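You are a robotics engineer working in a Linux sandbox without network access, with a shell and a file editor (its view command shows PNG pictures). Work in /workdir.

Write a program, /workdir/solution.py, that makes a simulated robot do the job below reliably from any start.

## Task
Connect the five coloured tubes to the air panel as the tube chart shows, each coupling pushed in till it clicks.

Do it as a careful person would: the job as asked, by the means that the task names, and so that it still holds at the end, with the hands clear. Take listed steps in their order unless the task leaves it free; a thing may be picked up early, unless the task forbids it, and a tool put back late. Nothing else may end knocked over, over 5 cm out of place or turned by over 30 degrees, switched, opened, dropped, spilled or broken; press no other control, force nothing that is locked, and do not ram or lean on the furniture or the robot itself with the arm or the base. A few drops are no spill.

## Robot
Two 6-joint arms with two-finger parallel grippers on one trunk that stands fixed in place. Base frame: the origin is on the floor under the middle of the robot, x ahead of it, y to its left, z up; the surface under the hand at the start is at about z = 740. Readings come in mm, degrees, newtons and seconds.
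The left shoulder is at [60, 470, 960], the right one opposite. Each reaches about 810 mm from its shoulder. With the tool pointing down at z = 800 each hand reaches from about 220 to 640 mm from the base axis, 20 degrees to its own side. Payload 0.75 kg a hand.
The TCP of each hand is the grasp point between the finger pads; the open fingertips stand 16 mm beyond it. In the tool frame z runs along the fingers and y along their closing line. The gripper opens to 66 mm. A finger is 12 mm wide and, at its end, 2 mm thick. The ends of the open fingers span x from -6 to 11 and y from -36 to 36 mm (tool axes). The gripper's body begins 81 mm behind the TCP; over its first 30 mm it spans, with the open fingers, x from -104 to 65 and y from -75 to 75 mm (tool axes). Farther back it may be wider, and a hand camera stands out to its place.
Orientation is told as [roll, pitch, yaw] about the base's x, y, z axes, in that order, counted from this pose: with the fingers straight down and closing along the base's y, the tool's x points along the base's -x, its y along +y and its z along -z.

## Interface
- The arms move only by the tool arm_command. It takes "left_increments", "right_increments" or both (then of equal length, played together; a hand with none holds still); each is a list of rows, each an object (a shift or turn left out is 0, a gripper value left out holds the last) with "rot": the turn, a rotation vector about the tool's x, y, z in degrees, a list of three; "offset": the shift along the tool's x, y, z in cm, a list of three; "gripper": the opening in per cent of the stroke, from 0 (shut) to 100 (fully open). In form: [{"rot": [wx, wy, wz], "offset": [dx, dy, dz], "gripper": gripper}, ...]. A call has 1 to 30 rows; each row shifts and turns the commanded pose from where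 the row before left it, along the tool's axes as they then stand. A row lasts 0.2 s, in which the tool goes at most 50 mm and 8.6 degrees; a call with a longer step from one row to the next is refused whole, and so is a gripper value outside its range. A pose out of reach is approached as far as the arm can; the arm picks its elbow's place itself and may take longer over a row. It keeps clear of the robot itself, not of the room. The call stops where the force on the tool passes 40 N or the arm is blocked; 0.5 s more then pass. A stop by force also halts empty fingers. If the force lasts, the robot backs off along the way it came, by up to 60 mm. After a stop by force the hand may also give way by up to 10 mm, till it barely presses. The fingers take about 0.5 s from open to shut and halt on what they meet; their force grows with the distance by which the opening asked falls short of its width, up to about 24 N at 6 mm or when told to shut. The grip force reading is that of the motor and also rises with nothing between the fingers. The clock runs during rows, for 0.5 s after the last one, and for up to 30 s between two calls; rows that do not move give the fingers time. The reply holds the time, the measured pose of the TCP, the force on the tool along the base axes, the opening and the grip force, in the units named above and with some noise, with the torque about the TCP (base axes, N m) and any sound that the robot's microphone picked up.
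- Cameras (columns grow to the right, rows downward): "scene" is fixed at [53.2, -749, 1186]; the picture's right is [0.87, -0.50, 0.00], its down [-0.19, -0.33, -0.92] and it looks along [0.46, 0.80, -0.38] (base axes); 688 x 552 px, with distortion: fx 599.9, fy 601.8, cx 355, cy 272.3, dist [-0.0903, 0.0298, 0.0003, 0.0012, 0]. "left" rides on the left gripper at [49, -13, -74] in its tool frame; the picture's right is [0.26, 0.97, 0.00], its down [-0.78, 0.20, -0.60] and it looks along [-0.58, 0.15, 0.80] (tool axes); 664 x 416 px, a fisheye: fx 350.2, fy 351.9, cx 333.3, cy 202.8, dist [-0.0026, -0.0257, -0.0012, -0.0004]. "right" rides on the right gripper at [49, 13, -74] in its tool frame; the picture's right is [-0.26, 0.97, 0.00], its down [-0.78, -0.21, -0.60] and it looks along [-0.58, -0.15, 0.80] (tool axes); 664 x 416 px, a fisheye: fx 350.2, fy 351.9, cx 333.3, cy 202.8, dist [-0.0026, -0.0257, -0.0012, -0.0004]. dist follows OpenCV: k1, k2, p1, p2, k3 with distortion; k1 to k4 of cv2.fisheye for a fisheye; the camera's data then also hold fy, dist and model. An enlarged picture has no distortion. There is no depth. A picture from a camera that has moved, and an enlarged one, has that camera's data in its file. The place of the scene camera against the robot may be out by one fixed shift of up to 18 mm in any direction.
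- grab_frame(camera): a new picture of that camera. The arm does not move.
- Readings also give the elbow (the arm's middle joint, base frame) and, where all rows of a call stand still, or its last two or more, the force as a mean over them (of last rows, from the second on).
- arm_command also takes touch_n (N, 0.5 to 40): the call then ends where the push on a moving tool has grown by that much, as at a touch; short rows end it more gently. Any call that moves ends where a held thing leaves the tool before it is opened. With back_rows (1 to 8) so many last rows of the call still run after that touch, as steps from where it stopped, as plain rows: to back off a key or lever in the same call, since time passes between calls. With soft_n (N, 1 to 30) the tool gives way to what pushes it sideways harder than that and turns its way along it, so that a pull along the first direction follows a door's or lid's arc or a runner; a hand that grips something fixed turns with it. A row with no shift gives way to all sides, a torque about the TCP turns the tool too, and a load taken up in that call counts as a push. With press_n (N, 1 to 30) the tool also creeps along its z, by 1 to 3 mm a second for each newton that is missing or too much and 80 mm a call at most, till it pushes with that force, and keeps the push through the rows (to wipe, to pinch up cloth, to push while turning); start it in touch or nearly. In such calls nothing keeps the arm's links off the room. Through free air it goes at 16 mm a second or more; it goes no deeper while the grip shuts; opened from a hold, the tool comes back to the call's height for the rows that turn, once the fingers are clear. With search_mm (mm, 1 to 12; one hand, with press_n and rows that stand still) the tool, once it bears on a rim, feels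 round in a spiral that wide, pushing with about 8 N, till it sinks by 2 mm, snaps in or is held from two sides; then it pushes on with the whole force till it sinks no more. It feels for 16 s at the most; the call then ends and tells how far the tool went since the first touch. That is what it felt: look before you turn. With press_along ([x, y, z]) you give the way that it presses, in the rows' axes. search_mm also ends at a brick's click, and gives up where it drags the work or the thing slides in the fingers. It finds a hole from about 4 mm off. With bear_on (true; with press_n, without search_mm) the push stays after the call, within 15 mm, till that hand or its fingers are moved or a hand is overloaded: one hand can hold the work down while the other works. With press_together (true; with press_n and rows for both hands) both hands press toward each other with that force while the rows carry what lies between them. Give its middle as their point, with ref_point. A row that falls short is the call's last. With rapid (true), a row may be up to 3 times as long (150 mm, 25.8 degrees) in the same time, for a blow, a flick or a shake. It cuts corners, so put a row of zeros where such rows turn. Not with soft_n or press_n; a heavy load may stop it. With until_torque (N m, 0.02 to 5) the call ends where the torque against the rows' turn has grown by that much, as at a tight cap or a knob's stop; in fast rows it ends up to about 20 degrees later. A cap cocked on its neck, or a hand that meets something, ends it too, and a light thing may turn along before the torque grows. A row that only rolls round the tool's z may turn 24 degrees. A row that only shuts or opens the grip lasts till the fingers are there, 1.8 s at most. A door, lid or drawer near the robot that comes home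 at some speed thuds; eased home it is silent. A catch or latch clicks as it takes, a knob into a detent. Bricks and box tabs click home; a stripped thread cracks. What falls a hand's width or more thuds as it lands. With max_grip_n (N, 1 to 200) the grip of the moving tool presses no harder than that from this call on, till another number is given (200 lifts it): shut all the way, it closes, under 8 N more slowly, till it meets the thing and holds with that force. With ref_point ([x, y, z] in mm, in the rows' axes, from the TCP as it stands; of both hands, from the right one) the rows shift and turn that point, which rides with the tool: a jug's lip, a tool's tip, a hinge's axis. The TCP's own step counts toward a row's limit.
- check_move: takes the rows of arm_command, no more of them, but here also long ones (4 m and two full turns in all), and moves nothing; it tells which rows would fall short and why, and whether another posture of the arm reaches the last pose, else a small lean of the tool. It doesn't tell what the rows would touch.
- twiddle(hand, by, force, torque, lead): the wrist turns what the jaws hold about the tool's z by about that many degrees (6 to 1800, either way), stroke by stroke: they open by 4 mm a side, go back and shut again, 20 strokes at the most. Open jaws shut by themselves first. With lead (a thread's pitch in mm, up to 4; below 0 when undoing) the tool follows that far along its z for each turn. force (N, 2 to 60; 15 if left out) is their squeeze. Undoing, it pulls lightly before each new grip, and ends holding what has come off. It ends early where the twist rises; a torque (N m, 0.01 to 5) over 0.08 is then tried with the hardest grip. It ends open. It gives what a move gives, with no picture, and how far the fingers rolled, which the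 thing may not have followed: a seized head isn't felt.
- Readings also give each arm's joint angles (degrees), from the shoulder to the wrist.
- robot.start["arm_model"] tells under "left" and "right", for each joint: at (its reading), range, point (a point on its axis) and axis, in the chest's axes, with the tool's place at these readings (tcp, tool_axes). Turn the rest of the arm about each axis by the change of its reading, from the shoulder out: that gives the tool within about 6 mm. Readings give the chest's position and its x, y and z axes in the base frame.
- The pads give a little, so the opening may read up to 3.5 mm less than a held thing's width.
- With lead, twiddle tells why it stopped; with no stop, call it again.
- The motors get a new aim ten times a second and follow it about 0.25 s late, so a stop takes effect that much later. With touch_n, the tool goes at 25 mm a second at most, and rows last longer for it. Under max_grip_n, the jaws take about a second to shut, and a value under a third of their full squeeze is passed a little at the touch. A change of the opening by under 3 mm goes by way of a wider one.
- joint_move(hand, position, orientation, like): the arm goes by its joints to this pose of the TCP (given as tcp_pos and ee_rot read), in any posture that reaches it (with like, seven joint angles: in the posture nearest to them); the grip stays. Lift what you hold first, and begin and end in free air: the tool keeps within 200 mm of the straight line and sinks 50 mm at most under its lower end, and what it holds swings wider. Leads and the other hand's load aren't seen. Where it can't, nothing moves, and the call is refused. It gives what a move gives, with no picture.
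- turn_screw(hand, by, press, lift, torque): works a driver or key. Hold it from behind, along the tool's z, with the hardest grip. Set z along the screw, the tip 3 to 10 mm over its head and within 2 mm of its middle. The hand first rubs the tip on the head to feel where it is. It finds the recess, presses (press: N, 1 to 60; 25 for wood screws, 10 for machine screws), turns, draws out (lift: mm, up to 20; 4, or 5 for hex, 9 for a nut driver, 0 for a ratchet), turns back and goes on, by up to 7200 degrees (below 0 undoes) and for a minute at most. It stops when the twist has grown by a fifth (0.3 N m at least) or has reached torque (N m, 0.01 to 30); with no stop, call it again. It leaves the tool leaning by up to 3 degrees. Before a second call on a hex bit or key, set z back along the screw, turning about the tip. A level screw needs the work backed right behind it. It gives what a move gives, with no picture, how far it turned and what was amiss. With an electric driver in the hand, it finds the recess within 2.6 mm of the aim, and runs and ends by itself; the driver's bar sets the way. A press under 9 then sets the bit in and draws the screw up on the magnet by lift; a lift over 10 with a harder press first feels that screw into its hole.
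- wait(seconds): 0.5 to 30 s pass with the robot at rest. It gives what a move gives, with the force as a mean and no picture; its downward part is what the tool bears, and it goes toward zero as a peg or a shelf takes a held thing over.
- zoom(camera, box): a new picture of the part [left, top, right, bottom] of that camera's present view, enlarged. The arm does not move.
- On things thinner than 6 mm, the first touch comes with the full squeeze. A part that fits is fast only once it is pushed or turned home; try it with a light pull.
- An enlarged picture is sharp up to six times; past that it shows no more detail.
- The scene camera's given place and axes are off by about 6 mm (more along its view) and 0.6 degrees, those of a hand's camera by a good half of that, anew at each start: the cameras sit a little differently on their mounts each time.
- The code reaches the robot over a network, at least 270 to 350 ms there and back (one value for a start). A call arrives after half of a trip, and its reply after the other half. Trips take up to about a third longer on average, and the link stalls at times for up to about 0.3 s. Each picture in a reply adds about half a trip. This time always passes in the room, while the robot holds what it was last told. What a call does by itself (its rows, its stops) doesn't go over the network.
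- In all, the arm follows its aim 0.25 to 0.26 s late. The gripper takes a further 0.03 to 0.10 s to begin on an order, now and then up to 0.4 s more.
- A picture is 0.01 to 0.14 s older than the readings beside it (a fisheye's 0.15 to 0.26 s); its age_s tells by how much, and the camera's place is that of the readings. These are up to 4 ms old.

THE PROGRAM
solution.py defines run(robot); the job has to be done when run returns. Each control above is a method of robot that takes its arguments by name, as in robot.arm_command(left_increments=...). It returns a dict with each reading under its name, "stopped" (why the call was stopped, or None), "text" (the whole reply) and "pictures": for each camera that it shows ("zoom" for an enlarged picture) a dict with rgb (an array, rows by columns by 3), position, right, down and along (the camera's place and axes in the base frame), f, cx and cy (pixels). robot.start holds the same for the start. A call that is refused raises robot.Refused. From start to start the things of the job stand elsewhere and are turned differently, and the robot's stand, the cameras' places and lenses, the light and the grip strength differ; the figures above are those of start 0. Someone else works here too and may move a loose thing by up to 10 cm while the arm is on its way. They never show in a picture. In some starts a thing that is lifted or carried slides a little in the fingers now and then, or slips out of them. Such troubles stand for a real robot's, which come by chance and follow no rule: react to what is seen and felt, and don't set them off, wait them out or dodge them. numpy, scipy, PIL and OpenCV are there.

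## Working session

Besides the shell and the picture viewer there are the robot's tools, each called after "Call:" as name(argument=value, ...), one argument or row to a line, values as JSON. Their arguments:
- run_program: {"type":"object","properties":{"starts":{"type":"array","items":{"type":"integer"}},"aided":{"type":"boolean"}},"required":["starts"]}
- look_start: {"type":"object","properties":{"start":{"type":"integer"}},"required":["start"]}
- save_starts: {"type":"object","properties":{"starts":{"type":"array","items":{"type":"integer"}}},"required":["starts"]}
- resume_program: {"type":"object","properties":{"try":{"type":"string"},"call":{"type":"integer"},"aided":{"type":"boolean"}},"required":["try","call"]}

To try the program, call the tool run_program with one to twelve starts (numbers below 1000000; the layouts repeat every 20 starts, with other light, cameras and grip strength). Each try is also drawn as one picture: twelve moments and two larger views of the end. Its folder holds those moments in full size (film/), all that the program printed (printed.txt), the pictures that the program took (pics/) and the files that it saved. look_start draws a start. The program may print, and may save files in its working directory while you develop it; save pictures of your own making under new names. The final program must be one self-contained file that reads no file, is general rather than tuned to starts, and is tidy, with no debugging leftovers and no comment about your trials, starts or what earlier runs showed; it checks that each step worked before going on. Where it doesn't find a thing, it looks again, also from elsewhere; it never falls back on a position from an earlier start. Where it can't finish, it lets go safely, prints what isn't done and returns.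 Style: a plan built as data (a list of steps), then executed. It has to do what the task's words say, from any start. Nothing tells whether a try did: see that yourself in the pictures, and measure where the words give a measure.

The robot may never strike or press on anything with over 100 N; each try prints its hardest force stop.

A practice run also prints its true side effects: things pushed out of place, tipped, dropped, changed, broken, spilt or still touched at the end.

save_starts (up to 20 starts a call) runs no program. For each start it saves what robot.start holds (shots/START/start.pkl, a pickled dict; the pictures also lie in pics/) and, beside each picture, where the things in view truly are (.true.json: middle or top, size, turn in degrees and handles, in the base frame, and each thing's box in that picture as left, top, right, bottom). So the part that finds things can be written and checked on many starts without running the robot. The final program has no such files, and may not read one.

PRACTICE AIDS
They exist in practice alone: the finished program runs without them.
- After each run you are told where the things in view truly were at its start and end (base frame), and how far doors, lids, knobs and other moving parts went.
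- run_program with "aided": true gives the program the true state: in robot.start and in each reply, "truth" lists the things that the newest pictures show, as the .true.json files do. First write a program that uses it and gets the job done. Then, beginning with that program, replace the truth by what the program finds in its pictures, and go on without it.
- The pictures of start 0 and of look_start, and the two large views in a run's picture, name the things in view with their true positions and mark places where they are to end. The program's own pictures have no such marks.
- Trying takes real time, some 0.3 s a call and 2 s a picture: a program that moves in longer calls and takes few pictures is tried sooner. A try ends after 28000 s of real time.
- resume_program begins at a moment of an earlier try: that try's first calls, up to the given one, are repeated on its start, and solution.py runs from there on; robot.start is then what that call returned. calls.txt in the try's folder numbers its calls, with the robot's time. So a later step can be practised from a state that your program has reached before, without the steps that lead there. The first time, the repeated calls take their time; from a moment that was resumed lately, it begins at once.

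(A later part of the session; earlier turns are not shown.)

```bash
cd /workdir; grep -n -B6 -A4 "push False" runs/022_start118/dbg.txt | cut -c1-400; grep -h "push True" runs/022_start118/dbg.txt | cut -c1-300; grep -h " pull" runs/022_start118/dbg.txt; grep -c "push False" runs/02[0-2]*/dbg.txt
```

```text
194-[327]   down [ 0.6  0.4 -1.4] [-7.3 -5.9  4.8]
195-[328]   width 14.50 squeeze 28.40
196-[334]   held [-2.2 -0.6 16. ] moved [-3.6 -0.6  4.1] 2.98 err [ 5.  -3.2 -1.2] 2 pitch 2 head -1 share 0.71
197-[334]   port [0.3 0.4 0.1] (np.int64(31), np.int64(25)) cost 0.12
198-[336]   held [-3.1 -0.9 17.3] moved [-0.8 -0.2  1.3] 1.61 err [ 6.1 -3.3 -3.1] 2 pitch 2 head 0 share 0.72
199-[336]   port [0.4 0.3 0.3] (np.int64(34), np.int64(27)) cost 0.07
200:[357]   push False -1.1/1(-0.3,0.4) -0.2/0(0.7,-0.4) 1.0/1(-0.1,-0.9) 2.8/-0(-0.6,0.2) 4.5/1(-0.4,0.5) 6.1/2(-0.5,-0.8) 6.5/2(-1.0,-1.3) 7.9/3(-0.9,-1.1) 8.4/5(-1.2,-1.1) 8.6/5(-0.8,-0.9) 9.2/5(-0.8,-1.1) 10.1/6(-0.9,-0.8) 11.0/8(-0.8,-0.7) 11.5/11(-0.5,-0.7) 12.1/13(-0.6,-0.7) 12.3/16(-1.0,-0.7) 13.2/19(-0.5,-1.1) 14.0/22(-0.7,-1.0)
201-[362]   pull -0.31 -6.80
202-[368]     see yellow [-111. -464.    8.] 12d s0.98 e3; [ -94. -558.    8.] 5d s0.97 e4
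203-[368]   room {1: 610.0, -1: 718.0}
204-[370]     see blue [-77. 141.   6.] 10d s0.98 e4
[115]   push True -0.5/1(0.5,1.1) 0.2/0(0.2,0.4) 0.5/-0(-0.8,0.0) 1.9/0(-0.4,0.1) 3.0/1(-0.4,-0.6) 4.0/3(-0.3,-0.5) 5.2/5(-0.5,-0.3) 7.4/2(-0.2,-0.3) 7.9/6(-0.3,-0.2) 8.8/9(-0.4,-0.4) 9.2/9(-0.2,-0.5) 10.0/9(-0.2,-0.4) 10.2/13(-0.3,-0.5) 13.6/12(-0.4,-0.6)
[155]   push True -1.2/-1(-0.1,-0.0) 0.4/-0(-0.1,-0.4) 1.1/0(0.0,-0.7) 2.4/-3(-0.5,-0.3) 2.7/1(-0.8,-0.4) 3.6/1(-1.0,-0.5) 4.6/4(-0.7,-0.4) 5.3/3(-0.6,-0.4) 7.1/3(-0.7,-0.4) 8.2/7(-0.6,-0.5) 8.6/8(-0.7,-0.5) 9.1/9(-0.6,-0.5) 9.7/10(-0.7,-0.5) 10.1/13(-0.8,-0.5) 12.7/11(-0.5,-0.5)
[226]   push True -0.6/-0(0.2,0.1) 0.2/-1(0.0,0.2) 1.8/-2(0.2,0.7) 3.0/-1(-1.1,-0.2) 3.8/0(-0.6,-0.6) 5.2/1(-0.5,-0.6) 6.1/4(-0.5,-0.6) 7.1/3(-0.5,-0.6) 8.2/4(-0.7,-0.4) 9.4/6(-0.4,-0.7) 10.2/10(-0.4,-0.9) 10.5/9(-0.4,-0.8) 10.7/11(-0.3,-0.8) 11.2/14(-0.2,-0.8) 13.5/12(-0.5,-0.6) 14.2/12(-0.5,-0.8)
[266]   push True -1.4/0(0.3,0.3) 0.3/0(-0.2,0.0) 1.4/0(-0.6,-1.1) 2.9/0(0.5,-0.2) 4.1/2(-0.4,-0.8) 4.3/1(-0.3,-0.7) 5.6/1(-0.1,-0.6) 6.2/4(-0.3,-0.6) 8.3/4(-0.5,-0.6) 9.2/7(-0.5,-0.9) 9.5/11(-0.3,-0.8) 10.5/12(-0.2,-1.0) 11.0/15(-0.1,-1.0) 13.2/12(-0.5,-0.8) 15.2/13(-0.3,-1.0)
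[312]   push True -1.0/1(-0.4,0.3) 0.6/0(0.8,0.2) 1.6/1(0.4,-0.3) 3.1/1(-0.2,-0.5) 3.3/2(-0.1,-0.4) 4.2/4(0.1,-0.3) 4.8/4(-0.2,-0.5) 6.4/3(-0.4,-0.2) 7.7/6(-0.3,-0.1) 8.4/9(0.1,-0.5) 8.9/12(-0.0,-0.3) 9.7/12(0.0,-0.4) 11.8/12(-0.4,-0.3) 13.9/15(-0.2,-0.5)
[407]   push True -1.6/0(-0.5,-0.0) -1.0/1(-0.7,-1.1) -0.4/-0(0.2,-1.2) 1.6/-0(-0.1,0.8) 2.1/1(-0.2,0.7) 4.2/-3(0.5,-0.2) 4.4/2(0.6,-0.2) 4.7/4(0.5,-0.3) 7.8/5(0.5,-0.6) 8.8/8(0.3,-0.5) 9.3/9(0.2,-0.4) 10.0/11(0.1,-0.5) 10.9/14(-0.0,-0.5) 14.6/13(0.2,-0.7)
[443]   push True -0.7/-4(-1.2,0.7) 1.8/-6(0.1,0.8) 0.9/-1(0.7,-1.0) 2.6/-0(0.6,-0.1) 3.9/1(0.5,0.1) 5.3/4(0.3,-0.1) 8.3/6(0.4,-0.3) 9.4/7(0.4,-0.2) 9.7/8(0.4,-0.2) 11.0/13(0.4,-0.2) 14.7/10(0.3,-0.5)
[481]   push True -1.6/2(0.1,-0.2) 1.4/2(-2.0,0.3) 3.3/4(-0.3,-0.5) 4.4/5(-0.1,-0.2) 5.4/7(-0.1,-0.5) 7.5/8(-0.4,-0.3) 8.5/10(-0.5,-0.4) 9.1/12(-0.2,-0.1) 10.0/14(0.0,-0.3) 10.6/16(-0.1,-0.4) 14.4/17(-0.2,-0.5)
[520]   push True -1.1/-2(-0.7,-0.5) 0.8/1(-0.8,0.5) 1.7/-0(-0.5,0.6) 2.5/-0(0.6,-0.2) 3.8/3(0.1,0.1) 4.8/2(0.2,-0.2) 7.1/4(0.3,-0.1) 8.0/7(0.3,-0.1) 8.5/8(0.1,-0.1) 9.8/10(-0.2,-0.1) 10.1/14(-0.2,-0.2) 13.4/10(0.3,-0.5)
[551]   push True 9.8/4(0.6,-0.1) 10.1/5(0.6,-0.1) 11.2/6(0.3,-0.2) 12.4/7(0.2,-0.2)
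[117]   pull -0.20 -6.10
[157]   pull 0.05 -2.80
[228]   pull -0.16 -4.30
[268]   pull -0.65 -3.80
[314]   pull 0.00 -4.20
[362]   pull -0.31 -6.80
[409]   pull -0.02 -2.41
[445]   pull -0.22 -2.11
[483]   pull -0.31 -5.20
[522]   pull -0.10 -3.30
[553]   pull -0.28 -6.10
runs/020_start60/dbg.txt:0
runs/020_start66/dbg.txt:1
runs/020_start69/dbg.txt:0
runs/020_start70/dbg.txt:0
runs/020_start71/dbg.txt:0
runs/020_start72/dbg.txt:0
runs/020_start74/dbg.txt:0
runs/020_start77/dbg.txt:0
runs/021_start86/dbg.txt:0
runs/021_start90/dbg.txt:0
runs/021_start91/dbg.txt:0
runs/021_start93/dbg.txt:0
runs/021_start94/dbg.txt:0
runs/021_start98/dbg.txt:0
runs/022_start100/dbg.txt:0
runs/022_start101/dbg.txt:0
runs/022_start102/dbg.txt:0
runs/022_start106/dbg.txt:0
runs/022_start109/dbg.txt:0
runs/022_start110/dbg.txt:0
runs/022_start111/dbg.txt:0
runs/022_start113/dbg.txt:0
runs/022_start114/dbg.txt:0
runs/022_start118/dbg.txt:1
```

```bash
cd /workdir; cat src/10_picture.py src/20_panel.py
```

```text
# ---------------------------------------------------------------- pictures

class Picture:
    """A picture with its lens and its camera's pose (axes: right, down, along)."""

    def __init__(self, data):
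        axes = np.array([data["right"], data["down"], data["along"]], float).T
        self.pose = Pose(np.array(data["position"], float), Rotation.from_matrix(axes).as_matrix())
        self.f = np.array([data["f"], data.get("fy", data["f"])], float)
        self.c = np.array([data["cx"], data["cy"]], float)
        self.model = data.get("model")
        self.dist = np.array(data.get("dist", np.zeros(5)), float)
        self.rgb = cv2.GaussianBlur(np.asarray(data["rgb"], np.float32), (0, 0), 0.6 if self.model else 1.4)
        self.size = np.array(self.rgb.shape[1::-1])
        self.hidden = np.zeros(self.rgb.shape[:2], bool)

    def project(self, points, pose=None):
        x, y, z = np.moveaxis((pose or self.pose).local(points), -1, 0)
        k = self.dist
        if self.model == "fisheye":
            r = np.hypot(x, y) + 1e-9
            t = np.minimum(np.arctan2(r, z), 1.45)
            t2 = t * t
            s = t * (1 + t2 * (k[0] + t2 * (k[1] + t2 * (k[2] + t2 * k[3])))) / r
            u, v = x * s, y * s
        else:
            x, y = x / np.maximum(z, 1e-3), y / np.maximum(z, 1e-3)
            r2 = np.minimum(x * x + y * y, 1.5)
            s = 1 + r2 * (k[0] + r2 * (k[1] + r2 * k[4]))
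            u = x * s + 2 * k[2] * x * y + k[3] * (r2 + 2 * x * x)
            v = y * s + k[2] * (r2 + 2 * y * y) + 2 * k[3] * x * y
        return np.stack([u, v], -1) * self.f + self.c

    def shows(self, points, margin=0):
        uv = self.project(points)
        ahead = unit(self.pose.local(points))[..., 2] > 0.55
        return ahead & (uv > margin).all(-1) & (uv < self.size - 1 - margin).all(-1)

    def scale(self, points):
        """Pixels per mm at these points."""
        return self.f[0] / np.linalg.norm(points - self.pose.p, axis=-1)

    def hide_fingers(self, tool, opening):
        """Mark the pixels that the hand's own fingers cover."""
        depths, margin = np.arange(16.5, -75, -4.0), 0.5
        mask = np.zeros(self.hidden.shape, np.uint8)
        for side in (-1, 1):
            slices = [[(x, side * (opening / 2 + y), z) for x in (front - margin, back + margin) for y in (inner - margin, outer + margin)]
                      for z, front, back, inner, outer in zip(depths, *finger_at(depths))]
            corners = np.clip(self.project(tool.at(slices)), -9000, 9000).round().astype(np.int32)
            for near, far in zip(corners[:-1], corners[1:]):
                cv2.fillConvexPoly(mask, cv2.convexHull(np.r_[near, far]), 1)
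        self.hidden = mask > 0

    @cached_property
    def grey(self):
        return np.log(self.rgb.mean(2) + 10)

    @cached_property
    def yellowness(self):
        r, g, b = np.moveaxis(self.rgb, 2, 0)
        return (np.minimum(r, g) - b) / (r + g + b + 60)

    def white(self):
        """The colour of the table and the panel in this picture."""
        pixels = self.rgb[::4, ::4][~self.hidden[::4, ::4]]
        top, low = pixels.max(1), pixels.min(1)
        plain = pixels[(top - low < 0.3 * top) & (low > 0.45 * np.percentile(low, 90))]
        return np.median(plain if len(plain) else pixels, axis=0) + 1

    @cached_property
    def colours(self):
        """How much each pixel looks like each tube, from 0 to 1, and how dark it is; NaN where the view is blocked."""
        hue, saturation, value = np.moveaxis(cv2.cvtColor(self.rgb / self.white(), cv2.COLOR_RGB2HSV), 2, 0)
        chroma = saturation * value / (value + 0.15)
        like = {name: ramp(chroma / full, 0.25, 0.75) * ramp(np.abs((hue - own + 180) % 360 - 180), 34, 20)
                for name, (own, full) in TINTS.items()}
        coarse = (100 * np.where(self.hidden, 1, np.clip(value, 0.7, 1.5))[::8, ::8]).astype(np.uint8)
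        light = cv2.resize(cv2.medianBlur(coarse, min(round(self.f[0] / 50), 20) * 2 + 1), value.shape[::-1]) / 100
        like["black"] = ramp(value / light, 0.68, 0.4) * ramp(chroma, 0.38, 0.22)
        like["dark"] = 1.4 * ramp(value / light, 1.1, 0.1) * ramp(chroma, 0.55, 0.25)
        return {name: np.where(self.hidden, np.nan, image).astype(np.float32) for name, image in like.items()}


def ramp(value, zero, one):
    return np.clip((value - zero) / (one - zero), 0, 1)


def disc(radius):
    return cv2.getStructuringElement(cv2.MORPH_ELLIPSE, (2 * radius + 1,) * 2)


def sample(image, pixels):
    """The image's values at these pixels; NaN outside it."""
    flat = np.asarray(pixels, np.float32).reshape(-1, 2)
    grid = np.pad(flat, ((0, -len(flat) % 1024), (0, 0))).reshape(-1, 1024, 2)
    out = cv2.remap(image, grid, None, cv2.INTER_LINEAR, borderMode=cv2.BORDER_CONSTANT, borderValue=(np.nan,) * 4)
    return out.reshape(-1, *image.shape[2:])[:len(flat)].reshape(pixels.shape[:-1] + image.shape[2:])


def peak(response):
    """Each row's highest peak: its place, counted from the row's middle, and its height."""
    r = np.nan_to_num(response, nan=-9.0)
    rows, k = np.arange(len(r)), 1 + r[:, 1:-1].argmax(1)
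    a, b, c = r[rows, k - 1], r[rows, k], r[rows, k + 1]
    real = (b >= a) & (b >= c) & (a > -9) & (c > -9)
    fraction = np.clip(0.5 * (c - a) / np.maximum(2 * b - a - c, 1e-6), -0.5, 0.5)
    return k + fraction - (r.shape[1] - 1) / 2, np.where(real, b, 0)


def cross_sections(picture, image, points, tangents, normals):
    """Profiles of the image across model edges, with the pixels, directions and steps they run on."""
    uv = picture.project(points)
    run = picture.project(points + 0.5 * tangents) - uv
    across = unit(run)[:, ::-1] * [1, -1]
    scale = 2 * ((picture.project(points + 0.5 * normals) - uv) * across).sum(1)
    across *= np.sign(scale)[:, None]
    step = np.maximum(0.25 * np.abs(scale), 0.5)
    at = uv[:, None] + (across * step[:, None])[:, None] * np.arange(-20, 21)[:, None]
    profiles = sum(sample(image, at + side * run[:, None]) for side in (-1, 0, 1)) / 3
    return profiles, uv, across, step, np.clip(np.linalg.norm(run, axis=1) / 1.25, 0, 1)


def fall(profiles):
    """How much the profiles drop at each place; four places are lost at each end."""
    return (profiles[:, 2:-6] - profiles[:, 6:-2] + 0.5 * (profiles[:, 3:-5] - profiles[:, 5:-3])) / 1.5


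def nearest_edges(response, step, limit):
    offsets = np.abs(np.arange(response.shape[1]) - response.shape[1] // 2)
    return peak(np.where(offsets * step[:, None] > (np.maximum(limit, 1.5) + step)[:, None], np.nan, response))


# ---------------------------------------------------------------- the panel

RING, LINE, STRIP = range(3)
MISCOUNTS = np.arange(-4, 5)
Fix = namedtuple("Fix", "pose pivot information marks rings")


def panel_marks():
    """Points on the panel's printed edges: place, normal in the face, the face's normal, kind."""
    marks = []
    for port in range(len(PORTS)):
        for radius, sign, number in ((RING_OUTER, 1, 28), (RING_INNER, -1, 12)):
            for angle in np.linspace(0, 2 * np.pi, number, endpoint=False):
                out = Y * math.cos(angle) + Z * math.sin(angle)
                marks.append((port_place(port) + radius * out, sign * out, -X, RING))
    for left, right in zip(BORDERS[:-1] - FRAME_GAP, BORDERS[1:] + FRAME_GAP):
        for y in np.arange(left - 4, right + 3, -5.0):
            marks += [([0, y, z], Z, -X, LINE) for z in FRAME_HEIGHTS]
            marks += [([x, y, PANEL_HEIGHT], out, Z, STRIP) for x, out in zip(NAME_STRIP, (-X, X))]
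            marks.append(([FRAME_ON_TOP, y, PANEL_HEIGHT], X, Z, LINE))
        for y, out in ((left, Y), (right, -Y)):
            marks += [([0, y, z], out, -X, LINE) for z in np.arange(22, 60, 4.0)]
            marks += [([x, y + 0.4 * out[1], PANEL_HEIGHT], out, Z, STRIP) for x in np.arange(28, 46, 3.0)]
    return [np.array(column) for column in zip(*marks)]


MARKS = panel_marks()


def spot_panel(picture):
    """The best place for the panel in an overview, by its name strips and rings: (score, pose)."""
    cell = 2.5

    def band(image, start, end, axis):
        width = max(1, round((end - start) / cell))
        mean = cv2.blur(image, (width, 1) if axis else (1, width), borderType=cv2.BORDER_REPLICATE)
        return np.roll(mean, -round((start + end) / 2 / cell), axis)

    def beside(image, y):
        return np.roll(image, -round(y / cell), 1)

    grey, yellow = picture.grey, picture.yellowness
    grid = np.stack(np.meshgrid(np.arange(350, 800, cell), np.arange(-700, 700, cell), [TABLE_Z], indexing="ij"), -1)[:, :, 0]
    half, rim, best = BORDERS[0], round((BORDERS[0] + 60) / cell), (-np.inf, None)
    for yaw in np.radians(np.arange(-18, 18.1, 1.5)):
        floor = grid @ turn(Z * yaw).T
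        top = np.nan_to_num(sample(grey, picture.project(floor + Z * PANEL_HEIGHT)))
        strip = band(top, NAME_STRIP[0] + 1, NAME_STRIP[1] - 1, 0)
        dark = ramp(np.minimum(band(top, 0, 24, 0), band(top, 49, 56, 0)) - strip, 0, 0.35)
        gap = ramp(strip - np.maximum(band(strip, 4, 10, 1), band(strip, -10, -4, 1)), 0, 0.3)
        front = band(np.nan_to_num(sample(yellow, picture.project(floor + Z * PORT_HEIGHT))), -10, 10, 0)
        ring = ramp(band(front, -10, 10, 1) - np.maximum(band(front, 15, 35, 1), band(front, -35, -15, 1)), 0, 0.06)
        gap, ring = cv2.dilate(gap, np.ones((1, 3))), cv2.dilate(ring, np.ones((3, 3)))
        score = 10 * band(dark, -half, half, 1) - band(dark, half + 5, half + 60, 1) - band(dark, -half - 60, -half - 5, 1)
        score += sum(beside(gap, y) for y in BORDERS[1:-1])
        score += sum(beside(ring, port_place(i)[1]) * (1 if 0 <= i < len(PORTS) else -1) for i in range(-1, len(PORTS) + 1))
        score, floor = score[:-25, rim:-rim], floor[:-25, rim:-rim]
        at = np.unravel_index(score.argmax(), score.shape)
        if score[at] > best[0]:
            best = (float(score[at]), Pose(floor[at], turn(Z * yaw)))
    return best


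def spot_ring(picture, panel, port, reach):
    """The best match for a ring within reach of that port's place: (how good, its pixel). NaN if the port faces away."""
    sight = unit(panel.at(port_place(port)) - picture.pose.p)
    if sight @ panel.R[:, 0] < 0.5 or sight @ picture.pose.R[:, 2] < 0.55:
        return np.nan, None
    radius = np.hypot(*np.meshgrid(*[np.arange(-15, 16)] * 2))
    template = ((radius > RING_INNER) & (radius < RING_OUTER)).astype(np.float32)
    side, up = np.meshgrid(*[np.arange(-reach - 15, reach + 16)] * 2)
    pixels = picture.project(panel.at(port_place(port) + side[..., None] * Y + up[..., None] * Z))
    patch = np.nan_to_num(sample(picture.yellowness, pixels))
    match = cv2.matchTemplate(patch, template, cv2.TM_CCOEFF_NORMED)
    match *= cv2.matchTemplate(patch, template, cv2.TM_CCOEFF) > 5
    v, u = np.unravel_index(match.argmax(), match.shape)
    return match[v, u], pixels[v + 15, u + 15]


def miscounts(picture, panel):
    """The evidence for each of MISCOUNTS, the ports by which the camera may be farther left than its pose says.

    All rings look alike, but their row ends with the panel."""
    ports, rings = np.arange(-5, len(PORTS) + 5), []
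    for port in ports:
        around = panel.at(port_place(port) + lattice([0], (-11, 0, 11), (-11, 0, 11)))
        in_view = picture.shows(around).all() and np.isfinite(sample(picture.colours["dark"], picture.project(around))).all()
        rings.append(2 * ramp(spot_ring(picture, panel, port, 4)[0], 0.4, 0.7) - 1 if in_view else 0)
    dbg("   rings", np.array(rings))  # DEV
    real = ports - MISCOUNTS[:, None]
    return ((real >= 0) & (real < len(PORTS))) @ np.nan_to_num(rings)


def fix_on_panel(picture, panel, pivot, shift, tilt, reach=0):
    """The camera's pose as the panel's marks give it, or None. shift and tilt: how far it may be off."""
    start, x = picture.pose, np.zeros(6)
    sigma = np.repeat([shift, math.radians(tilt)], 3)

    def settle(x, points, targets, across, noise, weight=1.0, softs=(8, 4, 2, 2)):
        def misses(x):
            return ((picture.project(points, start.moved(x, pivot)) - targets) * across).sum(1) / noise
        result = fit(misses, x, sigma, weight, softs)
        picture.pose = start.moved(result[0], pivot)
        return result

    try:
        for span in (reach, min(reach, 12)) if reach else ():
            matches = [spot_ring(picture, panel, port, span) for port in range(len(PORTS))]
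            rings = [(panel.at(port_place(port)), pixel) for port, (match, pixel) in enumerate(matches) if match > 0.65]
            if rings:
                points, targets = (np.repeat(column, 2, axis=0) for column in zip(*rings))
                across = np.tile(np.eye(2), (len(rings), 1))
                x = settle(x, points, targets, across, 0.7 * picture.scale(points), softs=(1e3, 20, 8, 4, 2))[0]
        points, normals, faces, kinds = panel.at(MARKS[0]), MARKS[1] @ panel.R.T, MARKS[2] @ panel.R.T, MARKS[3]
        keep = picture.shows(points) & ((unit(picture.pose.p - points) * faces).sum(1) > 0.3)
        if keep.sum() < 15:
            return None
        points, normals, faces, kinds = points[keep], normals[keep], faces[keep], kinds[keep]
        image = np.dstack([picture.grey, picture.yellowness])
        image[picture.hidden] = np.nan
        for span in (3.0, 2.5, 2.0, 1.5, 1.0, 1.0):
            profiles, uv, across, step, weight = cross_sections(picture, image, points, np.cross(normals, faces), normals)
            grey, light = profiles[..., 0], np.exp(profiles[..., 0])
            response = np.choose(kinds[:, None], [
                fall(profiles[..., 1]) / 0.045,
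                (np.minimum(grey[:, :-8], grey[:, 8:]) - grey[:, 4:-4]) / 0.12,
                -fall(light) / (0.25 * np.nan_to_num(light).max(1, keepdims=True) + 1)])
            scale = picture.scale(points)
            where, height = nearest_edges(response, step, span * scale * np.where(kinds == LINE, 0.7, 1))
            use = height > 0.5
            if use.sum() < 15:
                return None
            targets = uv + across * (where * step)[:, None]
            noise = span * np.maximum(0.2 * scale, 0.45)
            x, information, r = settle(x, points[use], targets[use], across[use], noise[use], weight[use])
        good = np.abs(r) < 2
        if good.mean() < 0.75:
            return None
        return Fix(picture.pose, start.moved(x, pivot).at(start.local(pivot)), information, good.sum(), (good & (kinds[use] == RING)).sum())
    finally:
        picture.pose = start
```

```bash
cd /workdir; cat src/30_coupling.py src/45_plan.py
```

```text
# ---------------------------------------------------------------- the couplings

Coupling = namedtuple("Coupling", "place axis score")

# Where a coupling shows its colour and where it doesn't: (spots along and across it, radius there, coloured, weight).
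PATTERN = [(lattice((-11, -7, -3, 1, 5, 8), (-5.5, 0, 5.5)), BODY_RADIUS, True, 3.0),
           (lattice((-21.5, -19.5), (-1.5, 0, 1.5)), 4.4, False, 1.5),
           (lattice((-27, -30, -33, -37), (0,)), 3.0, True, 2.0),
           (lattice((19, 22, 27, 33), (-1.5, 1.5)), 4.0, False, 1.5),
           (lattice((-10, -3, 4, 9), (-11, 11)), 0.0, False, 1.5),
           (lattice((-31, -25, 21, 26), (-7.5, 7.5)), 0.0, False, 1.0)]


def likeness(picture, colour, places, axes):
    """How well couplings of that colour at these places, pointing along these axes, match the picture: -1 to 1."""
    sight = picture.pose.p - places
    near = unit(sight - axes * (sight * axes).sum(1, keepdims=True))
    side = np.cross(axes, near)
    total = 0.0
    for at, radius, coloured, weight in PATTERN:
        rise = np.sqrt(np.maximum(radius ** 2 - at[:, 1:] ** 2, 0))
        points = places[:, None] + axes[:, None] * at[:, :1] + side[:, None] * at[:, 1:] + near[:, None] * rise
        agreement = np.nan_to_num(2 * sample(picture.colours[colour], picture.project(points)) - 1).mean(1)
        total = total + weight * (agreement if coloured else -agreement)
    return total / sum(group[3] for group in PATTERN)


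def match(picture, colour, pose):
    return float(likeness(picture, colour, pose.p[None], pose.R[None, :, 0])[0])


def shows_colour(eye, targets):
    """Whether the rays from the eye to the targets (a coupling's frame) first meet a coloured part."""
    depths = np.arange(-50, 50, 0.2)[:, None]
    points = targets[:, None] + unit(targets - eye)[:, None] * depths
    s, r = points[..., 0], np.hypot(points[..., 1], points[..., 2])
    hit = np.zeros(s.shape, int)
    for s0, r0, s1, r1, coloured in PROFILE:
        hit[(s >= s0) & (s < s1) & (r < r0 + (r1 - r0) * (s - s0) / (s1 - s0))] = 1 + coloured
    return hit[np.arange(len(hit)), (hit > 0).argmax(1)] == 2


def outline(eye):
    """The edges of a coupling's colour as seen from the eye: points, tangents, normals out of the colour."""
    facing, points, tangents = math.atan2(eye[2], eye[1]), [], []
    for s, radius in ((-24.5, 3.0), (-24.5, 4.1), (-16.5, 4.75), (-16.5, 5.85), (-13.3, BODY_RADIUS), (11.2, 7.8)):
        for angle in facing + np.linspace(0, 2 * np.pi, round(5 * radius), endpoint=False):
            out = Y * math.cos(angle) + Z * math.sin(angle)
            points.append(X * s + radius * out)
            tangents.append(np.cross(X, out))
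    for s0, r0, s1, r1, _ in [(-31.0, 3.0, -24.5, 3.0, True)] + PROFILE[1:4]:
        slope = (r1 - r0) / (s1 - s0)
        cosine = (r0 + slope * (eye[0] - s0)) / math.hypot(eye[1], eye[2])
        for angle in facing + math.acos(cosine) * np.array([-1, 1]) if abs(cosine) < 1 else ():
            out = Y * math.cos(angle) + Z * math.sin(angle)
            for s in np.arange(s0 + 1, s1 - 0.5, 1.3):
                points.append(X * s + (r0 + slope * (s - s0)) * out)
                tangents.append(unit(X + slope * out))
    points, tangents = np.array(points), np.array(tangents)
    normals = unit(np.cross(tangents, points - eye))
    inside, outside = (shows_colour(eye, points + side * 0.2 * normals) for side in (-1, 1))
    edge = inside != outside
    return points[edge], tangents[edge], (normals * np.where(inside, 1, -1)[:, None])[edge]


def refine_coupling(pictures, colour, guess, expected, sigma):
    """Fit a coupling's outline to the pictures, from a guess and with a prior about the expected pose.

    sigma: the prior's spread along the expected pose's x, y, z and about its y and z.
    Gives the pose (x toward the nose) and the share of the outline in view that was found."""
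    def posed(x):
        return expected @ Pose(x[:3], turn([0, x[3], x[4]]))

    def misses(x):
        return np.concatenate([((picture.project(posed(x).at(points)) - targets) * across).sum(1) / noise
                               for picture, points, targets, across, noise in edges])

    axis = guess.R[:, 0] @ expected.R
    swing = unit(np.cross(X, axis)) * math.acos(min(1, axis[0]))
    x = np.r_[expected.local(guess.p), swing[1:]]
    for stage, span in enumerate((3.0, 2.5, 2.0, 1.5, 1.0, 0.7, 0.7)):
        pose, edges, weights, in_view = posed(x), [], [], 0
        if stage % 3 == 0:
            outlines = [outline(pose.local(picture.pose.p)) for picture in pictures]
        for picture, (points, tangents, normals) in zip(pictures, outlines):
            profiles, uv, across, step, weight = cross_sections(
                picture, picture.colours["dark" if colour == "black" else colour], pose.at(points), tangents @ pose.R.T, normals @ pose.R.T)
            scale, response = picture.scale(pose.at(points)), fall(profiles)
            where, height = nearest_edges(response, step, span * scale)
            clear = np.isfinite(response[:, response.shape[1] // 2])
            use = clear & (height > 0.15)
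            targets, noise = uv + across * (where * step)[:, None], span * np.maximum(0.25 * scale, 0.6)
            edges.append((picture, points[use], targets[use], across[use], noise[use]))
            weights.append((weight * ramp(height, 0, 0.4))[use])
            in_view += clear.sum()
        if sum(map(len, weights)) < 12:
            return guess, 0.0
        x, _, r = fit(misses, x, sigma, np.concatenate(weights), (4, 2, 1.5))
    return posed(x), float((np.abs(r) < 2).sum() / max(in_view, 40))


def spot_couplings(picture, colour, panel):
    """The couplings of that colour that lie on the table in this picture, the likeliest first."""
    x, y = np.meshgrid(np.arange(-330, 120, 2.0), np.arange(-620, 620, 2.0), indexing="ij")
    grid = panel.at(np.stack([x, y, np.full(x.shape, BODY_RADIUS)], -1))
    seen = ((x < 0) | (np.abs(y) > PANEL_HALF)) & in_plain_view(picture, grid)
    top = np.nan_to_num(sample(picture.colours[colour], picture.project(grid))) * seen
    mass = cv2.filter2D(top, -1, disc(3) / disc(3).sum())
    blob = mass - 0.9 * cv2.blur(top, (21, 21))
    peaks = np.argwhere((blob == cv2.dilate(blob, np.ones((7, 7)))) & (mass > 0.55) & (blob > 0.25))
    steps = lattice(np.arange(-17.5, 15.1, 2.5), (-3, 0, 3), np.radians(np.arange(0, 360, 10)))
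    axes = np.c_[np.cos(steps[:, 2]), np.sin(steps[:, 2]), np.zeros(len(steps))]
    shifts = axes * steps[:, :1] + np.cross(Z, axes) * steps[:, 1:2]
    found = []
    for i, j in sorted(peaks, key=lambda at: -blob[tuple(at)])[:10]:
        scores = likeness(picture, colour, grid[i, j] + shifts, axes)
        best = scores.argmax()
        if scores[best] > 0.45:
            guess = along(grid[i, j] + shifts[best], axes[best])
            pose, share = refine_coupling([picture], colour, guess, guess, (5, 5, 2.0, 0.08, 0.2))
            score = match(picture, colour, pose)
            if score < scores[best] - 0.1:
                pose, score = guess, scores[best]
            found.append(Coupling(pose.p, pose.R[:, 0], 0.7 * score + 0.3 * share))
    return distinct(found)


def in_plain_view(picture, points):
    steep = unit(picture.pose.p - points)[..., 2] > 0.35
    return picture.shows(points) & steep & (picture.scale(points) > 0.55)


def distinct(couplings):
    kept = []
    for coupling in sorted(couplings, key=lambda c: -c.score):
        if all(np.linalg.norm(coupling.place - other.place) > (42 if coupling.axis @ other.axis < -0.8 else 13) for other in kept):
            kept.append(coupling)
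    return kept


def triangulate(first, second, colour, coupling):
    """The pose of a coupling that the first picture shows, with its height and slope from the second."""
    sight = unit(first.pose.p - coupling.place)
    steps = lattice(np.arange(-16, 70, 2.0), np.radians(np.arange(-40, 41, 5)))
    places = coupling.place + steps[:, :1] * sight
    axes = Rotation.from_rotvec(steps[:, 1:] * unit(np.cross(coupling.axis, sight))).apply(coupling.axis)
    scores = sum(likeness(picture, colour, places, axes) for picture in (first, second))
    scores -= 0.002 * np.abs(places[:, 2] - TABLE_Z - BODY_RADIUS) + 0.15 * np.abs(axes[:, 2])
    guess = along(places[scores.argmax()], axes[scores.argmax()])
    return refine_coupling([first, second], colour, guess, guess, (5, 5, 5, 0.15, 0.2))


def in_fingers(place, axis):
    """The pose (tool axes) of a coupling that the flat fingers have closed on."""
    axis = unit(axis * [1, 0, 1])
    return Pose(place * [1, 0, 1], np.array([axis, Y, np.cross(axis, Y)]).T)


def find_held(picture, colour, held):
    """Where the coupling sits in the fingers (tool axes), and the share of its outline that was found."""
    expected = picture.tool @ held
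    steps = lattice(np.arange(-16, 16.1, 2), np.arange(-8, 6.1, 2), np.radians(np.arange(-40, 41, 5)))
    places = expected.at(steps[:, :1] * X + steps[:, 1:2] * Z)
    axes = (np.cos(steps[:, 2:]) * X + np.sin(steps[:, 2:]) * Z) @ expected.R.T
    best = (likeness(picture, colour, places, axes) - np.abs(steps) @ [0.002, 0.01, 0.05]).argmax()
    moved = picture.tool @ in_fingers(picture.tool.local(places[best]), axes[best] @ picture.tool.R)
    fits = [refine_coupling([picture], colour, guess, guess, (4, 1.0, 2, 0.15, 0.02)) for guess in (expected, moved)]
    pose, share = fits[0] if fits[0][1] > fits[1][1] - 0.05 else fits[1]
    return picture.tool.inverse() @ pose, share


def clutter(picture, colour, own):
    """An image of the tubes and couplings, less the own one: a list of (point, radius) along it.

    The rest of the own tube counts for little, as it does no harm to brush it aside."""
    mask = np.ones(picture.hidden.shape, np.float32)
    for point, radius in own:
        cv2.circle(mask, tuple(picture.project(point).round().astype(int).tolist()), round(radius * picture.scale(point)), 0, -1)
    images = {name: picture.colours[name] * (mask if name == colour else 1) for name in CHART}
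    black = np.nan_to_num(images["black"]) ** 2
    for operation, radius in ((cv2.MORPH_CLOSE, 1.2), (cv2.MORPH_OPEN, 1.7)):
        images["black"] = black = cv2.morphologyEx(black, operation, disc(round(radius * picture.scale(own[0][0]))))
    clear = np.where(picture.hidden, np.nan, 0).astype(np.float32)
    return clear + np.max([(image > 0.5) * np.float32(0.1 if name == colour else 1) for name, image in images.items()], axis=0)


def crowding(views, tool, opening):
    """How much of other things (mm^3) lies where the fingers are to go, by all of the (picture, clutter) views."""
    points = lattice(np.arange(-22, 23, 2), np.arange(-31, 32, 2), np.arange(-35, 14, 2))
    points = points[intrusion(points, opening) > -1]
    filled = np.ones(len(points))
    for picture, image in views:
        filled = np.fmin(filled, sample(image, picture.project(tool.at(points))))
    beside = np.abs(points[:, 1])
    return float(8 * filled @ np.select([beside < BODY_RADIUS, beside < opening / 2 + 2], [1.0, 0.5], 0.1))


def bare_stretch(picture, panel, side):
    """How far out to that side the table shows nothing bulkier than a tube; None if it is not in view."""
    x, y = np.meshgrid(np.arange(-230, -20, 4.0), np.arange(330, 720, 4.0), indexing="ij")
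    points = panel.at(np.stack([x, side * y, 0 * x], -1))
    pixels = sample(np.where(picture.hidden[..., None], np.nan, picture.rgb / picture.white()).astype(np.float32), picture.project(points))
    seen = picture.shows(points) & np.isfinite(pixels[..., 0])
    odd = seen & ((pixels.max(2) < 0.5) | (np.ptp(pixels, axis=2) > 0.22))
    bulky = cv2.morphologyEx(odd.astype(np.uint8), cv2.MORPH_OPEN, disc(3), borderType=cv2.BORDER_CONSTANT, borderValue=0)
    return float(y[0, bulky.any(0)].min(initial=y.max())) if seen[:, 25:].mean() > 0.3 else None


def trace_tube(picture, colour, coupling):
    """Points 5 mm apart on a tube that lies on the table, from the coupling at that pose on."""
    start = coupling.at(-TIP * X) * [1, 1, 0] + Z * (TABLE_Z + 4)
    paths, angles, scores = start[None, None], np.array([heading(-coupling.R[:, 0])]), np.zeros(1)
    bends = np.radians([-18, -9, -4, 0, 4, 9, 18])
    for _ in range(33):
        angles = (angles[:, None] + bends).ravel()
        ways = np.c_[np.cos(angles), np.sin(angles), np.zeros(len(angles))]
        paths = np.repeat(paths, len(bends), axis=0)
        paths = np.concatenate([paths, paths[:, -1:] + 5 * ways[:, None]], axis=1)
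        across = paths[:, -1:] + np.cross(Z, ways)[:, None] * np.array([-2, 0, 2])[:, None]
        on_tube = np.nan_to_num(sample(picture.colours[colour], picture.project(across))).mean(1)
        scores = (scores[:, None] - 2 * bends ** 2).ravel() + on_tube
        keep = np.argsort(-scores)[:150]
        paths, angles, scores = paths[keep], angles[keep], scores[keep]
    return paths[0]


def crossings(picture, panel):
    """The (upper, lower) pairs of tubes that cross on the table: the upper cuts the lower one's colour in two."""
    def pieces(colour, least):
        mask = (steep & (sample(picture.colours[colour], pixels) > 0.5)).astype(np.uint8)
        _, labels, stats, _ = cv2.connectedComponentsWithStats(cv2.morphologyEx(mask, cv2.MORPH_OPEN, disc(1)))
        return [(labels == k).astype(np.uint8) for k in np.flatnonzero(stats[:, cv2.CC_STAT_AREA] > least)[1:]]

    grid = panel.at(lattice(np.arange(-300, 0), np.arange(-620, 620), [5])).reshape(300, -1, 3)
    pixels, steep = picture.project(grid), unit(picture.pose.p - grid)[..., 2] > 0.8
    tubes = {colour: sum(pieces(colour, 160)) for colour in CHART}
    cuts = {colour: sum(cv2.dilate(piece, disc(9)) for piece in pieces(colour, 60)) > 1 for colour in CHART}
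    return {(upper, lower) for upper, lower in permutations(CHART, 2) if np.sum(tubes[upper] * cuts[lower]) > 40}

# ---------------------------------------------------------------- postures and the plan

class Bench:
    """What stands fixed on the table, and the postures that the hands can take among it."""

    LEANS, LOOSE_LEANS, ROLLS = range(12, 37, 4), range(-16, 37, 6), range(-30, 31, 3)
    GRIP_AT = -3.5

    def __init__(self, arms, panel):
        self.arms, self.panel, self.seated = arms, panel, frozenset()
        self.inward, self.left = panel.R.T[:2]
        self.room = {1: 2 * PANEL_HALF, -1: 2 * PANEL_HALF}
        across = np.linspace(-PANEL_HALF, PANEL_HALF, 60)
        self.casing = np.vstack([lattice([0], across, np.linspace(8, PANEL_HEIGHT, 6)),
                                 lattice([25], across, [PANEL_HEIGHT]), lattice([50, 75, PANEL_DEPTH], across, [92]),
                                 lattice(np.arange(10, PANEL_DEPTH, 10), across[[0, -1]], np.linspace(8, PANEL_HEIGHT, 6))])

    def at_port(self, port):
        """The pose of a coupling that is seated in the port."""
        return self.panel @ Pose(port_place(port) + X * (SEATED - TIP), np.eye(3))

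    def cost(self, arm, tool, opening, seated):
        """How awkward that pose of the hand is; infinite if it is out of reach or would collide."""
        cost = arm.chain.strain(tool)
        if cost == np.inf or tool.R[2, 2] > -0.7 or self.inward @ tool.R[:, 0] > 0.3:
            return np.inf
        hand = self.panel.inverse() @ tool
        hard, soft = intrusion(hand.local(self.casing), opening).max(), -np.inf
        for port in seated:
            depths = intrusion(hand.local(port_place(port) - np.arange(4, 80, 8)[:, None] * X), opening)
            hard, soft = max(hard, depths[:4].max() + BODY_RADIUS - 2), max(soft, depths[4:].max() + 3)
        return np.inf if hard > 0 else cost + 2 * ramp(hard, -4, 0) + 3 * ramp(soft, 0, 16)

    def grasp(self, arm, frame, lean, seated, at=GRIP_AT):
        """The best pose in which to close on the frame's x axis, with that lean: (cost, pose)."""
        choices = []
        tips = lattice(FINGER[0, 1:3], (-NARROW / 2, NARROW / 2), FINGER[:1, 0])
        for roll in (0, -5, 5, -10, 10):
            R = frame.R @ tool_axes(lean, roll)
            tool = Pose(frame.at(X * at) - R @ PAD, R)
            sunk = max(0, TABLE_Z + 0.7 - tool.at(tips)[:, 2].min())
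            tool = tool.shifted(R[:, 2] * sunk / min(R[2, 2], -0.1))
            choices.append((self.cost(arm, tool, NARROW, seated) + (roll / 7) ** 2, tool))
            if choices[0][0] < 0.5:
                break
        return cheapest(choices)

    def loose_grasps(self, arm, frame, seated):
        """Grasps that only serve to move a thing, from either side: (cost, pose)."""
        sides = (frame, frame @ Pose(np.zeros(3), turn(Z * math.pi)))
        grasps = [(self.grasp(arm, side, lean, seated), lean) for side in sides for lean in self.LOOSE_LEANS]
        return [(cost + ((lean - 20) / 20) ** 2, tool) for (cost, tool), lean in grasps]

    def hold(self, arm, frame, held, seated):
        """The best roll about the coupling's axis for holding it at the frame: (cost, the frame so rolled)."""
        choices = []
        for roll in self.ROLLS:
            rolled = frame @ Pose(np.zeros(3), turn(X * math.radians(roll)))
            tool = rolled @ held.inverse()
            cost = self.cost(arm, tool, 2 * BODY_RADIUS, seated) + arm.chain.strain(tool.shifted(-40 * frame.R[:, 0]))
            choices.append((cost + (roll / 22) ** 2, rolled))
        return cheapest(choices)

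    def nominal(self, lean):
        """How a coupling is meant to sit in the fingers."""
        axis = X @ tool_axes(lean)
        return in_fingers(PAD + 2 * Z - self.GRIP_AT * axis, axis)

    def plugging(self, arm, port, seated):
        """The cost of each lean with which that arm can plug into the port."""
        return self.plugging_beside(arm, port, seated & {port - 1, port + 1})

    @cache
    def plugging_beside(self, arm, port, neighbours):
        costs = {lean: self.hold(arm, self.at_port(port), self.nominal(lean), neighbours)[0] for lean in self.LEANS}
        return {lean: cost + ((lean - 24) / 12) ** 2 for lean, cost in costs.items() if cost < np.inf}


# One move of a coupling: to a port, or else to a spot (y) on the table. mate: the side on which
# the tube's other end comes down, 1 for left and -1 for right; 0 if that end is plugged in.
Step = namedtuple("Step", "colour arm end port spot mate")


class Lie:
    """How a tube lies: its loose couplings from left to right (panel frame), how doubtful each is, the colours it lies on."""

    def __init__(self, ends, doubts=(0, 0), lies_on=()):
        self.ends, self.doubts, self.lies_on = ends, doubts, lies_on
        a, d = ends[0], ends[-1]
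        b, c = (end.at(X * (0.32 * np.linalg.norm(a.p - d.p) - 240)) for end in (a, d))
        t = np.linspace(0, 1, 60)[:, None]
        self.points = (1 - t) ** 3 * a.p + 3 * t * (1 - t) * ((1 - t) * b + t * c) + t ** 3 * d.p
        self.span = (self.points[:, 1].min(), self.points[:, 1].max())

    def distance(self, place):
        """How far the place is from the tube, as seen from above."""
        return np.linalg.norm((self.points - place)[:, :2], axis=1).min()

    def fences(self, place, margin):
        """Whether the tube bars the way from that place out from the panel."""
        return np.any((self.points[:, 0] < place[0] + margin) & (np.abs(self.points[:, 1] - place[1]) < margin))


class Planner:
    """Finds the cheapest list of steps; one pick costs 1.

    A connected tube arches over the table, and a hand that reaches under it may tear it out.
    So loose tubes are laid aside first where need be, and a free end comes down only where no
    arch is above it: if need be on the far side of the first port, to be carried across.
    Of two tubes that cross, the upper is taken first."""

    SPOT_X, SPOTS = -95.0, np.arange(-520.0, 521, 20)
    # The stretch that a tube sweeps as it is laid down, from its middle: on the hand's side and the other.
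    SWEEP = (65.0, 105.0)

    def __init__(self, bench):
        self.bench = bench
        self.laid = [Lie([along([self.SPOT_X, y + side * U_WIDTH / 2, BODY_RADIUS], X) for side in (1, -1)]) for y in self.SPOTS]
        self.connected = {colour: Lie([bench.panel.inverse() @ bench.at_port(port) for port in ports_of(colour)]) for colour in CHART}

    @cache
    def landing(self, port, mate):
        """How the free end comes to lie when the other is plugged into the port."""
        return Lie([along([-52, port_place(port)[1] + mate * LANDING, BODY_RADIUS], level(mate * math.radians(22)))])

    @cache
    def grasping(self, arm, lie, side):
        return {lean: self.bench.grasp(arm, self.bench.panel @ lie.ends[side], lean, ())[0] for lean in Bench.LEANS}

    @cache
    def moving(self, arm, lie, side):
        return cheapest(self.bench.loose_grasps(arm, self.bench.panel @ lie.ends[side], ()))[0] / 6

    @cache
    def lowering(self, arm, port):
        return arm.chain.strain(Pose(self.bench.at_port(port).at(-STANDOFF * X), self.bench.panel.R @ tool_axes(24)).at_height(STANDING_Z))

    @cache
    def plugging(self, lie, side, port, seated):
        """The cost of the better arm's postures from that end to the port, and that arm."""
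        return cheapest(((cost + self.grasping(arm, lie, side)[lean] + (self.lowering(arm, port) if len(lie.ends) == 2 else 0)) / 6, arm)
                        for arm in self.bench.arms for lean, cost in self.bench.plugging(arm, port, seated).items())

    def arches(self, seated):
        return [arch for colour, arch in self.connected.items() if seated.issuperset(ports_of(colour))]

    @cache
    def covered(self, lie, side, seated):
        """Whether that end lies within an arch, from 0 to 1."""
        x, y, _ = lie.ends[side].p
        return max((ramp(max(arch.span[0] - y, y - arch.span[1]), 50, 25) for arch in self.arches(seated)), default=0) * ramp(x, -200, -180)

    @cache
    def hemmed(self, lie, side, seated):
        """Whether an arch passes right over that end, from 0 to 1."""
        return max((ramp(arch.distance(lie.ends[side].p), 48, 25) for arch in self.arches(seated)), default=0)

    @cache
    def crowded(self, lie, side, other):
        return ramp(other.distance(lie.ends[side].p), 34, 14)

    def swept(self, spots, side):
        return spots - self.SWEEP[1 - side], spots + self.SWEEP[side]

    def has_room(self, spots, side):
        low, high = self.swept(spots, side)
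        return (low > 55 - self.bench.room[-1]) & (high < self.bench.room[1] - 55)

    @cache
    def overlap(self, side, span):
        low, high = self.swept(self.SPOTS, side)
        return ramp(np.maximum(span[0] - high, low - span[1]), 10, -45)

    @cache
    def laying(self, arm, side, seated):
        """The cost of each spot for that arm, but for the loose tubes."""
        reach = np.array([min(self.grasping(arm, lie, side).values()) for lie in self.laid])
        return reach / 6 + sum(5 * self.overlap(side, arch.span) for arch in self.arches(seated))

    @cache
    def picking(self, lie, side, seated):
        above = 2.5 * self.covered(lie, side, seated) + 2 * self.hemmed(lie, side, seated) + 0.2 * self.covered(lie, side - 1, seated)
        return 1 + lie.doubts[side] + above

    @cache
    def connections(self, colour, lie, seated):
        """The ways to connect the tube from where it lies, were no other in the way: (cost, side, free end's y, steps)."""
        ways = []
        for side, (first, second) in product((0, 1), permutations(ports_of(colour))) if len(lie.ends) == 2 else ():
            mate = 2 * side - 1
            free, across = self.landing(first, mate), mate * (second - first) > 0
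            there, arm = self.plugging(lie, side, first, seated)
            onward, taker = self.plugging(free, 0, second, seated | {first})
            above = 6 * self.hemmed(free, 0, seated) + 0.2 * self.covered(free, 0, seated)
            cost = self.picking(lie, side, seated) + there + onward + above + 1.2 * across
            if cost < np.inf:
                ways.append((cost, side, free.ends[0].p[1], [Step(colour, arm, self.bench.panel @ lie.ends[side], first, None, mate),
                                                             Step(colour, taker, self.bench.panel @ free.ends[0], second, None, 0)]))
        return ways

    @cache
    def from_spots(self, colour, seated):
        return np.array([cheapest(self.connections(colour, lie, seated))[0] for lie in self.laid])

    @cache
    def outlook(self, colour, lie, seated):
        """The least that the tube can still cost."""
        moved = min(self.picking(lie, side, seated) for side in range(len(lie.ends))) + self.from_spots(colour, seated).min()
        return min(cheapest(self.connections(colour, lie, seated))[0], moved, 12)

    def options(self, colour, lies, seated):
        """What can be done with that tube next: (cost, steps, how it then lies or None once it is connected)."""
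        lie, others = lies[colour], [other for name, other in lies.items() if name != colour]
        buried = 2.5 * sum(colour in other.lies_on for other in others) * (lie not in self.laid)
        crowded = [buried + 0.4 * sum(self.crowded(lie, side, other) for other in others) for side in range(len(lie.ends))]
        for cost, side, y, steps in self.connections(colour, lie, seated):
            in_the_way = sum(ramp(max(other.span[0] - y, y - other.span[1]), 45, 15) for other in others)
            yield cost + crowded[side] + 1.3 * in_the_way, steps, None
        moves, costs = list(product(range(len(lie.ends)), self.bench.arms)), []
        for side, arm in moves:
            spots = self.laying(arm, side, seated) + sum(1.2 * self.overlap(side, other.span) for other in others)
            spots = np.where(self.has_room(self.SPOTS, side) & (spots < 2), spots, np.inf)
            costs.append(self.picking(lie, side, seated) + crowded[side] + self.moving(arm, lie, side) + spots)
        costs = np.array(costs)
        worth = costs.min(0) + self.from_spots(colour, seated) - np.abs(self.SPOTS) / 5000
        for stretch in np.array_split(np.arange(len(self.SPOTS)), 7):
            k = stretch[worth[stretch].argmin()]
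            if worth[k] < np.inf:
                side, arm = moves[costs[:, k].argmin()]
                step = Step(colour, arm, self.bench.panel @ lie.ends[side], None, self.SPOTS[k], 2 * side - 1)
                yield costs[:, k].min(), [step], self.laid[k]

    def plan(self, lies):
        """The steps that connect these wholly loose tubes, or as many of them as can be (A* search)."""
        ticket, seen, best = count(), set(), (len(lies), [])
        queue = [(0.0, next(ticket), 0.0, [], lies, self.bench.seated)]
        while queue and best[0] and len(seen) < 6000:
            _, _, cost, steps, left, seated = heapq.heappop(queue)
            if tuple(left.items()) in seen:
                continue
            seen.add(tuple(left.items()))
            if len(left) < best[0]:
                best = (len(left), steps)
                if not left: dbg("    plan", best[0], cost, len(seen))  # DEV
            for colour in left:
                for extra, more, lie in self.options(colour, left, seated):
                    after = {**left, colour: lie} if lie else {name: other for name, other in left.items() if name != colour}
                    taken = seated if lie else seated.union(ports_of(colour))
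                    promise = cost + extra + 1.1 * sum(self.outlook(*item, taken) for item in after.items())
                    heapq.heappush(queue, (promise, next(ticket), cost + extra, steps + more, after, taken))
        return best[1]

    def finish(self, colour, lie):
        """The step that plugs in the loose end of a tube whose other end is seated."""
        port, = set(ports_of(colour)) - self.bench.seated
        end = self.bench.panel @ lie.ends[0]
        arm = self.plugging(lie, 0, port, self.bench.seated)[1]
        return [Step(colour, arm or max(self.bench.arms, key=lambda arm: arm.side * end.p[1]), end, port, None, 0)]

    def pull(self, colour, arm, coupling, hold, length):
        """The best shift for a hand that holds a tube that far from its coupling, to bring this into the open: (cost, shift)."""
        panel, arches, choices = self.bench.panel, self.arches(self.bench.seated), []
        coupling, hold = panel.local([coupling, hold])
        tethers = [port_place(port) - (SEATED + TIP) * X for port in self.bench.seated.intersection(ports_of(colour))]
        for way in (70 * level(angle) for angle in np.radians(range(75, 286, 15))):
            fenced = any(arch.fences(hold + share * way, 14) for arch in arches for share in (0, 0.5, 1))
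            taut = any(np.linalg.norm(hold + way - tether) > 0.9 * (TUBE_LENGTH - length) for tether in tethers)
            x, y, _ = hold + way
            if not (fenced or taut) and x > -245 and 110 - self.bench.room[-1] < y < self.bench.room[1] - 110:
                hemmed = max((ramp(arch.distance(coupling + 0.6 * way), 45, 0) for arch in arches), default=0)
                strain = arm.chain.strain(Pose(panel.at(hold + way), DOWN))
                choices.append((4 * hemmed + strain + ramp(x, -190, -245) - way @ unit(hold - coupling) / 70, panel.R @ way))
        return cheapest(choices)
```

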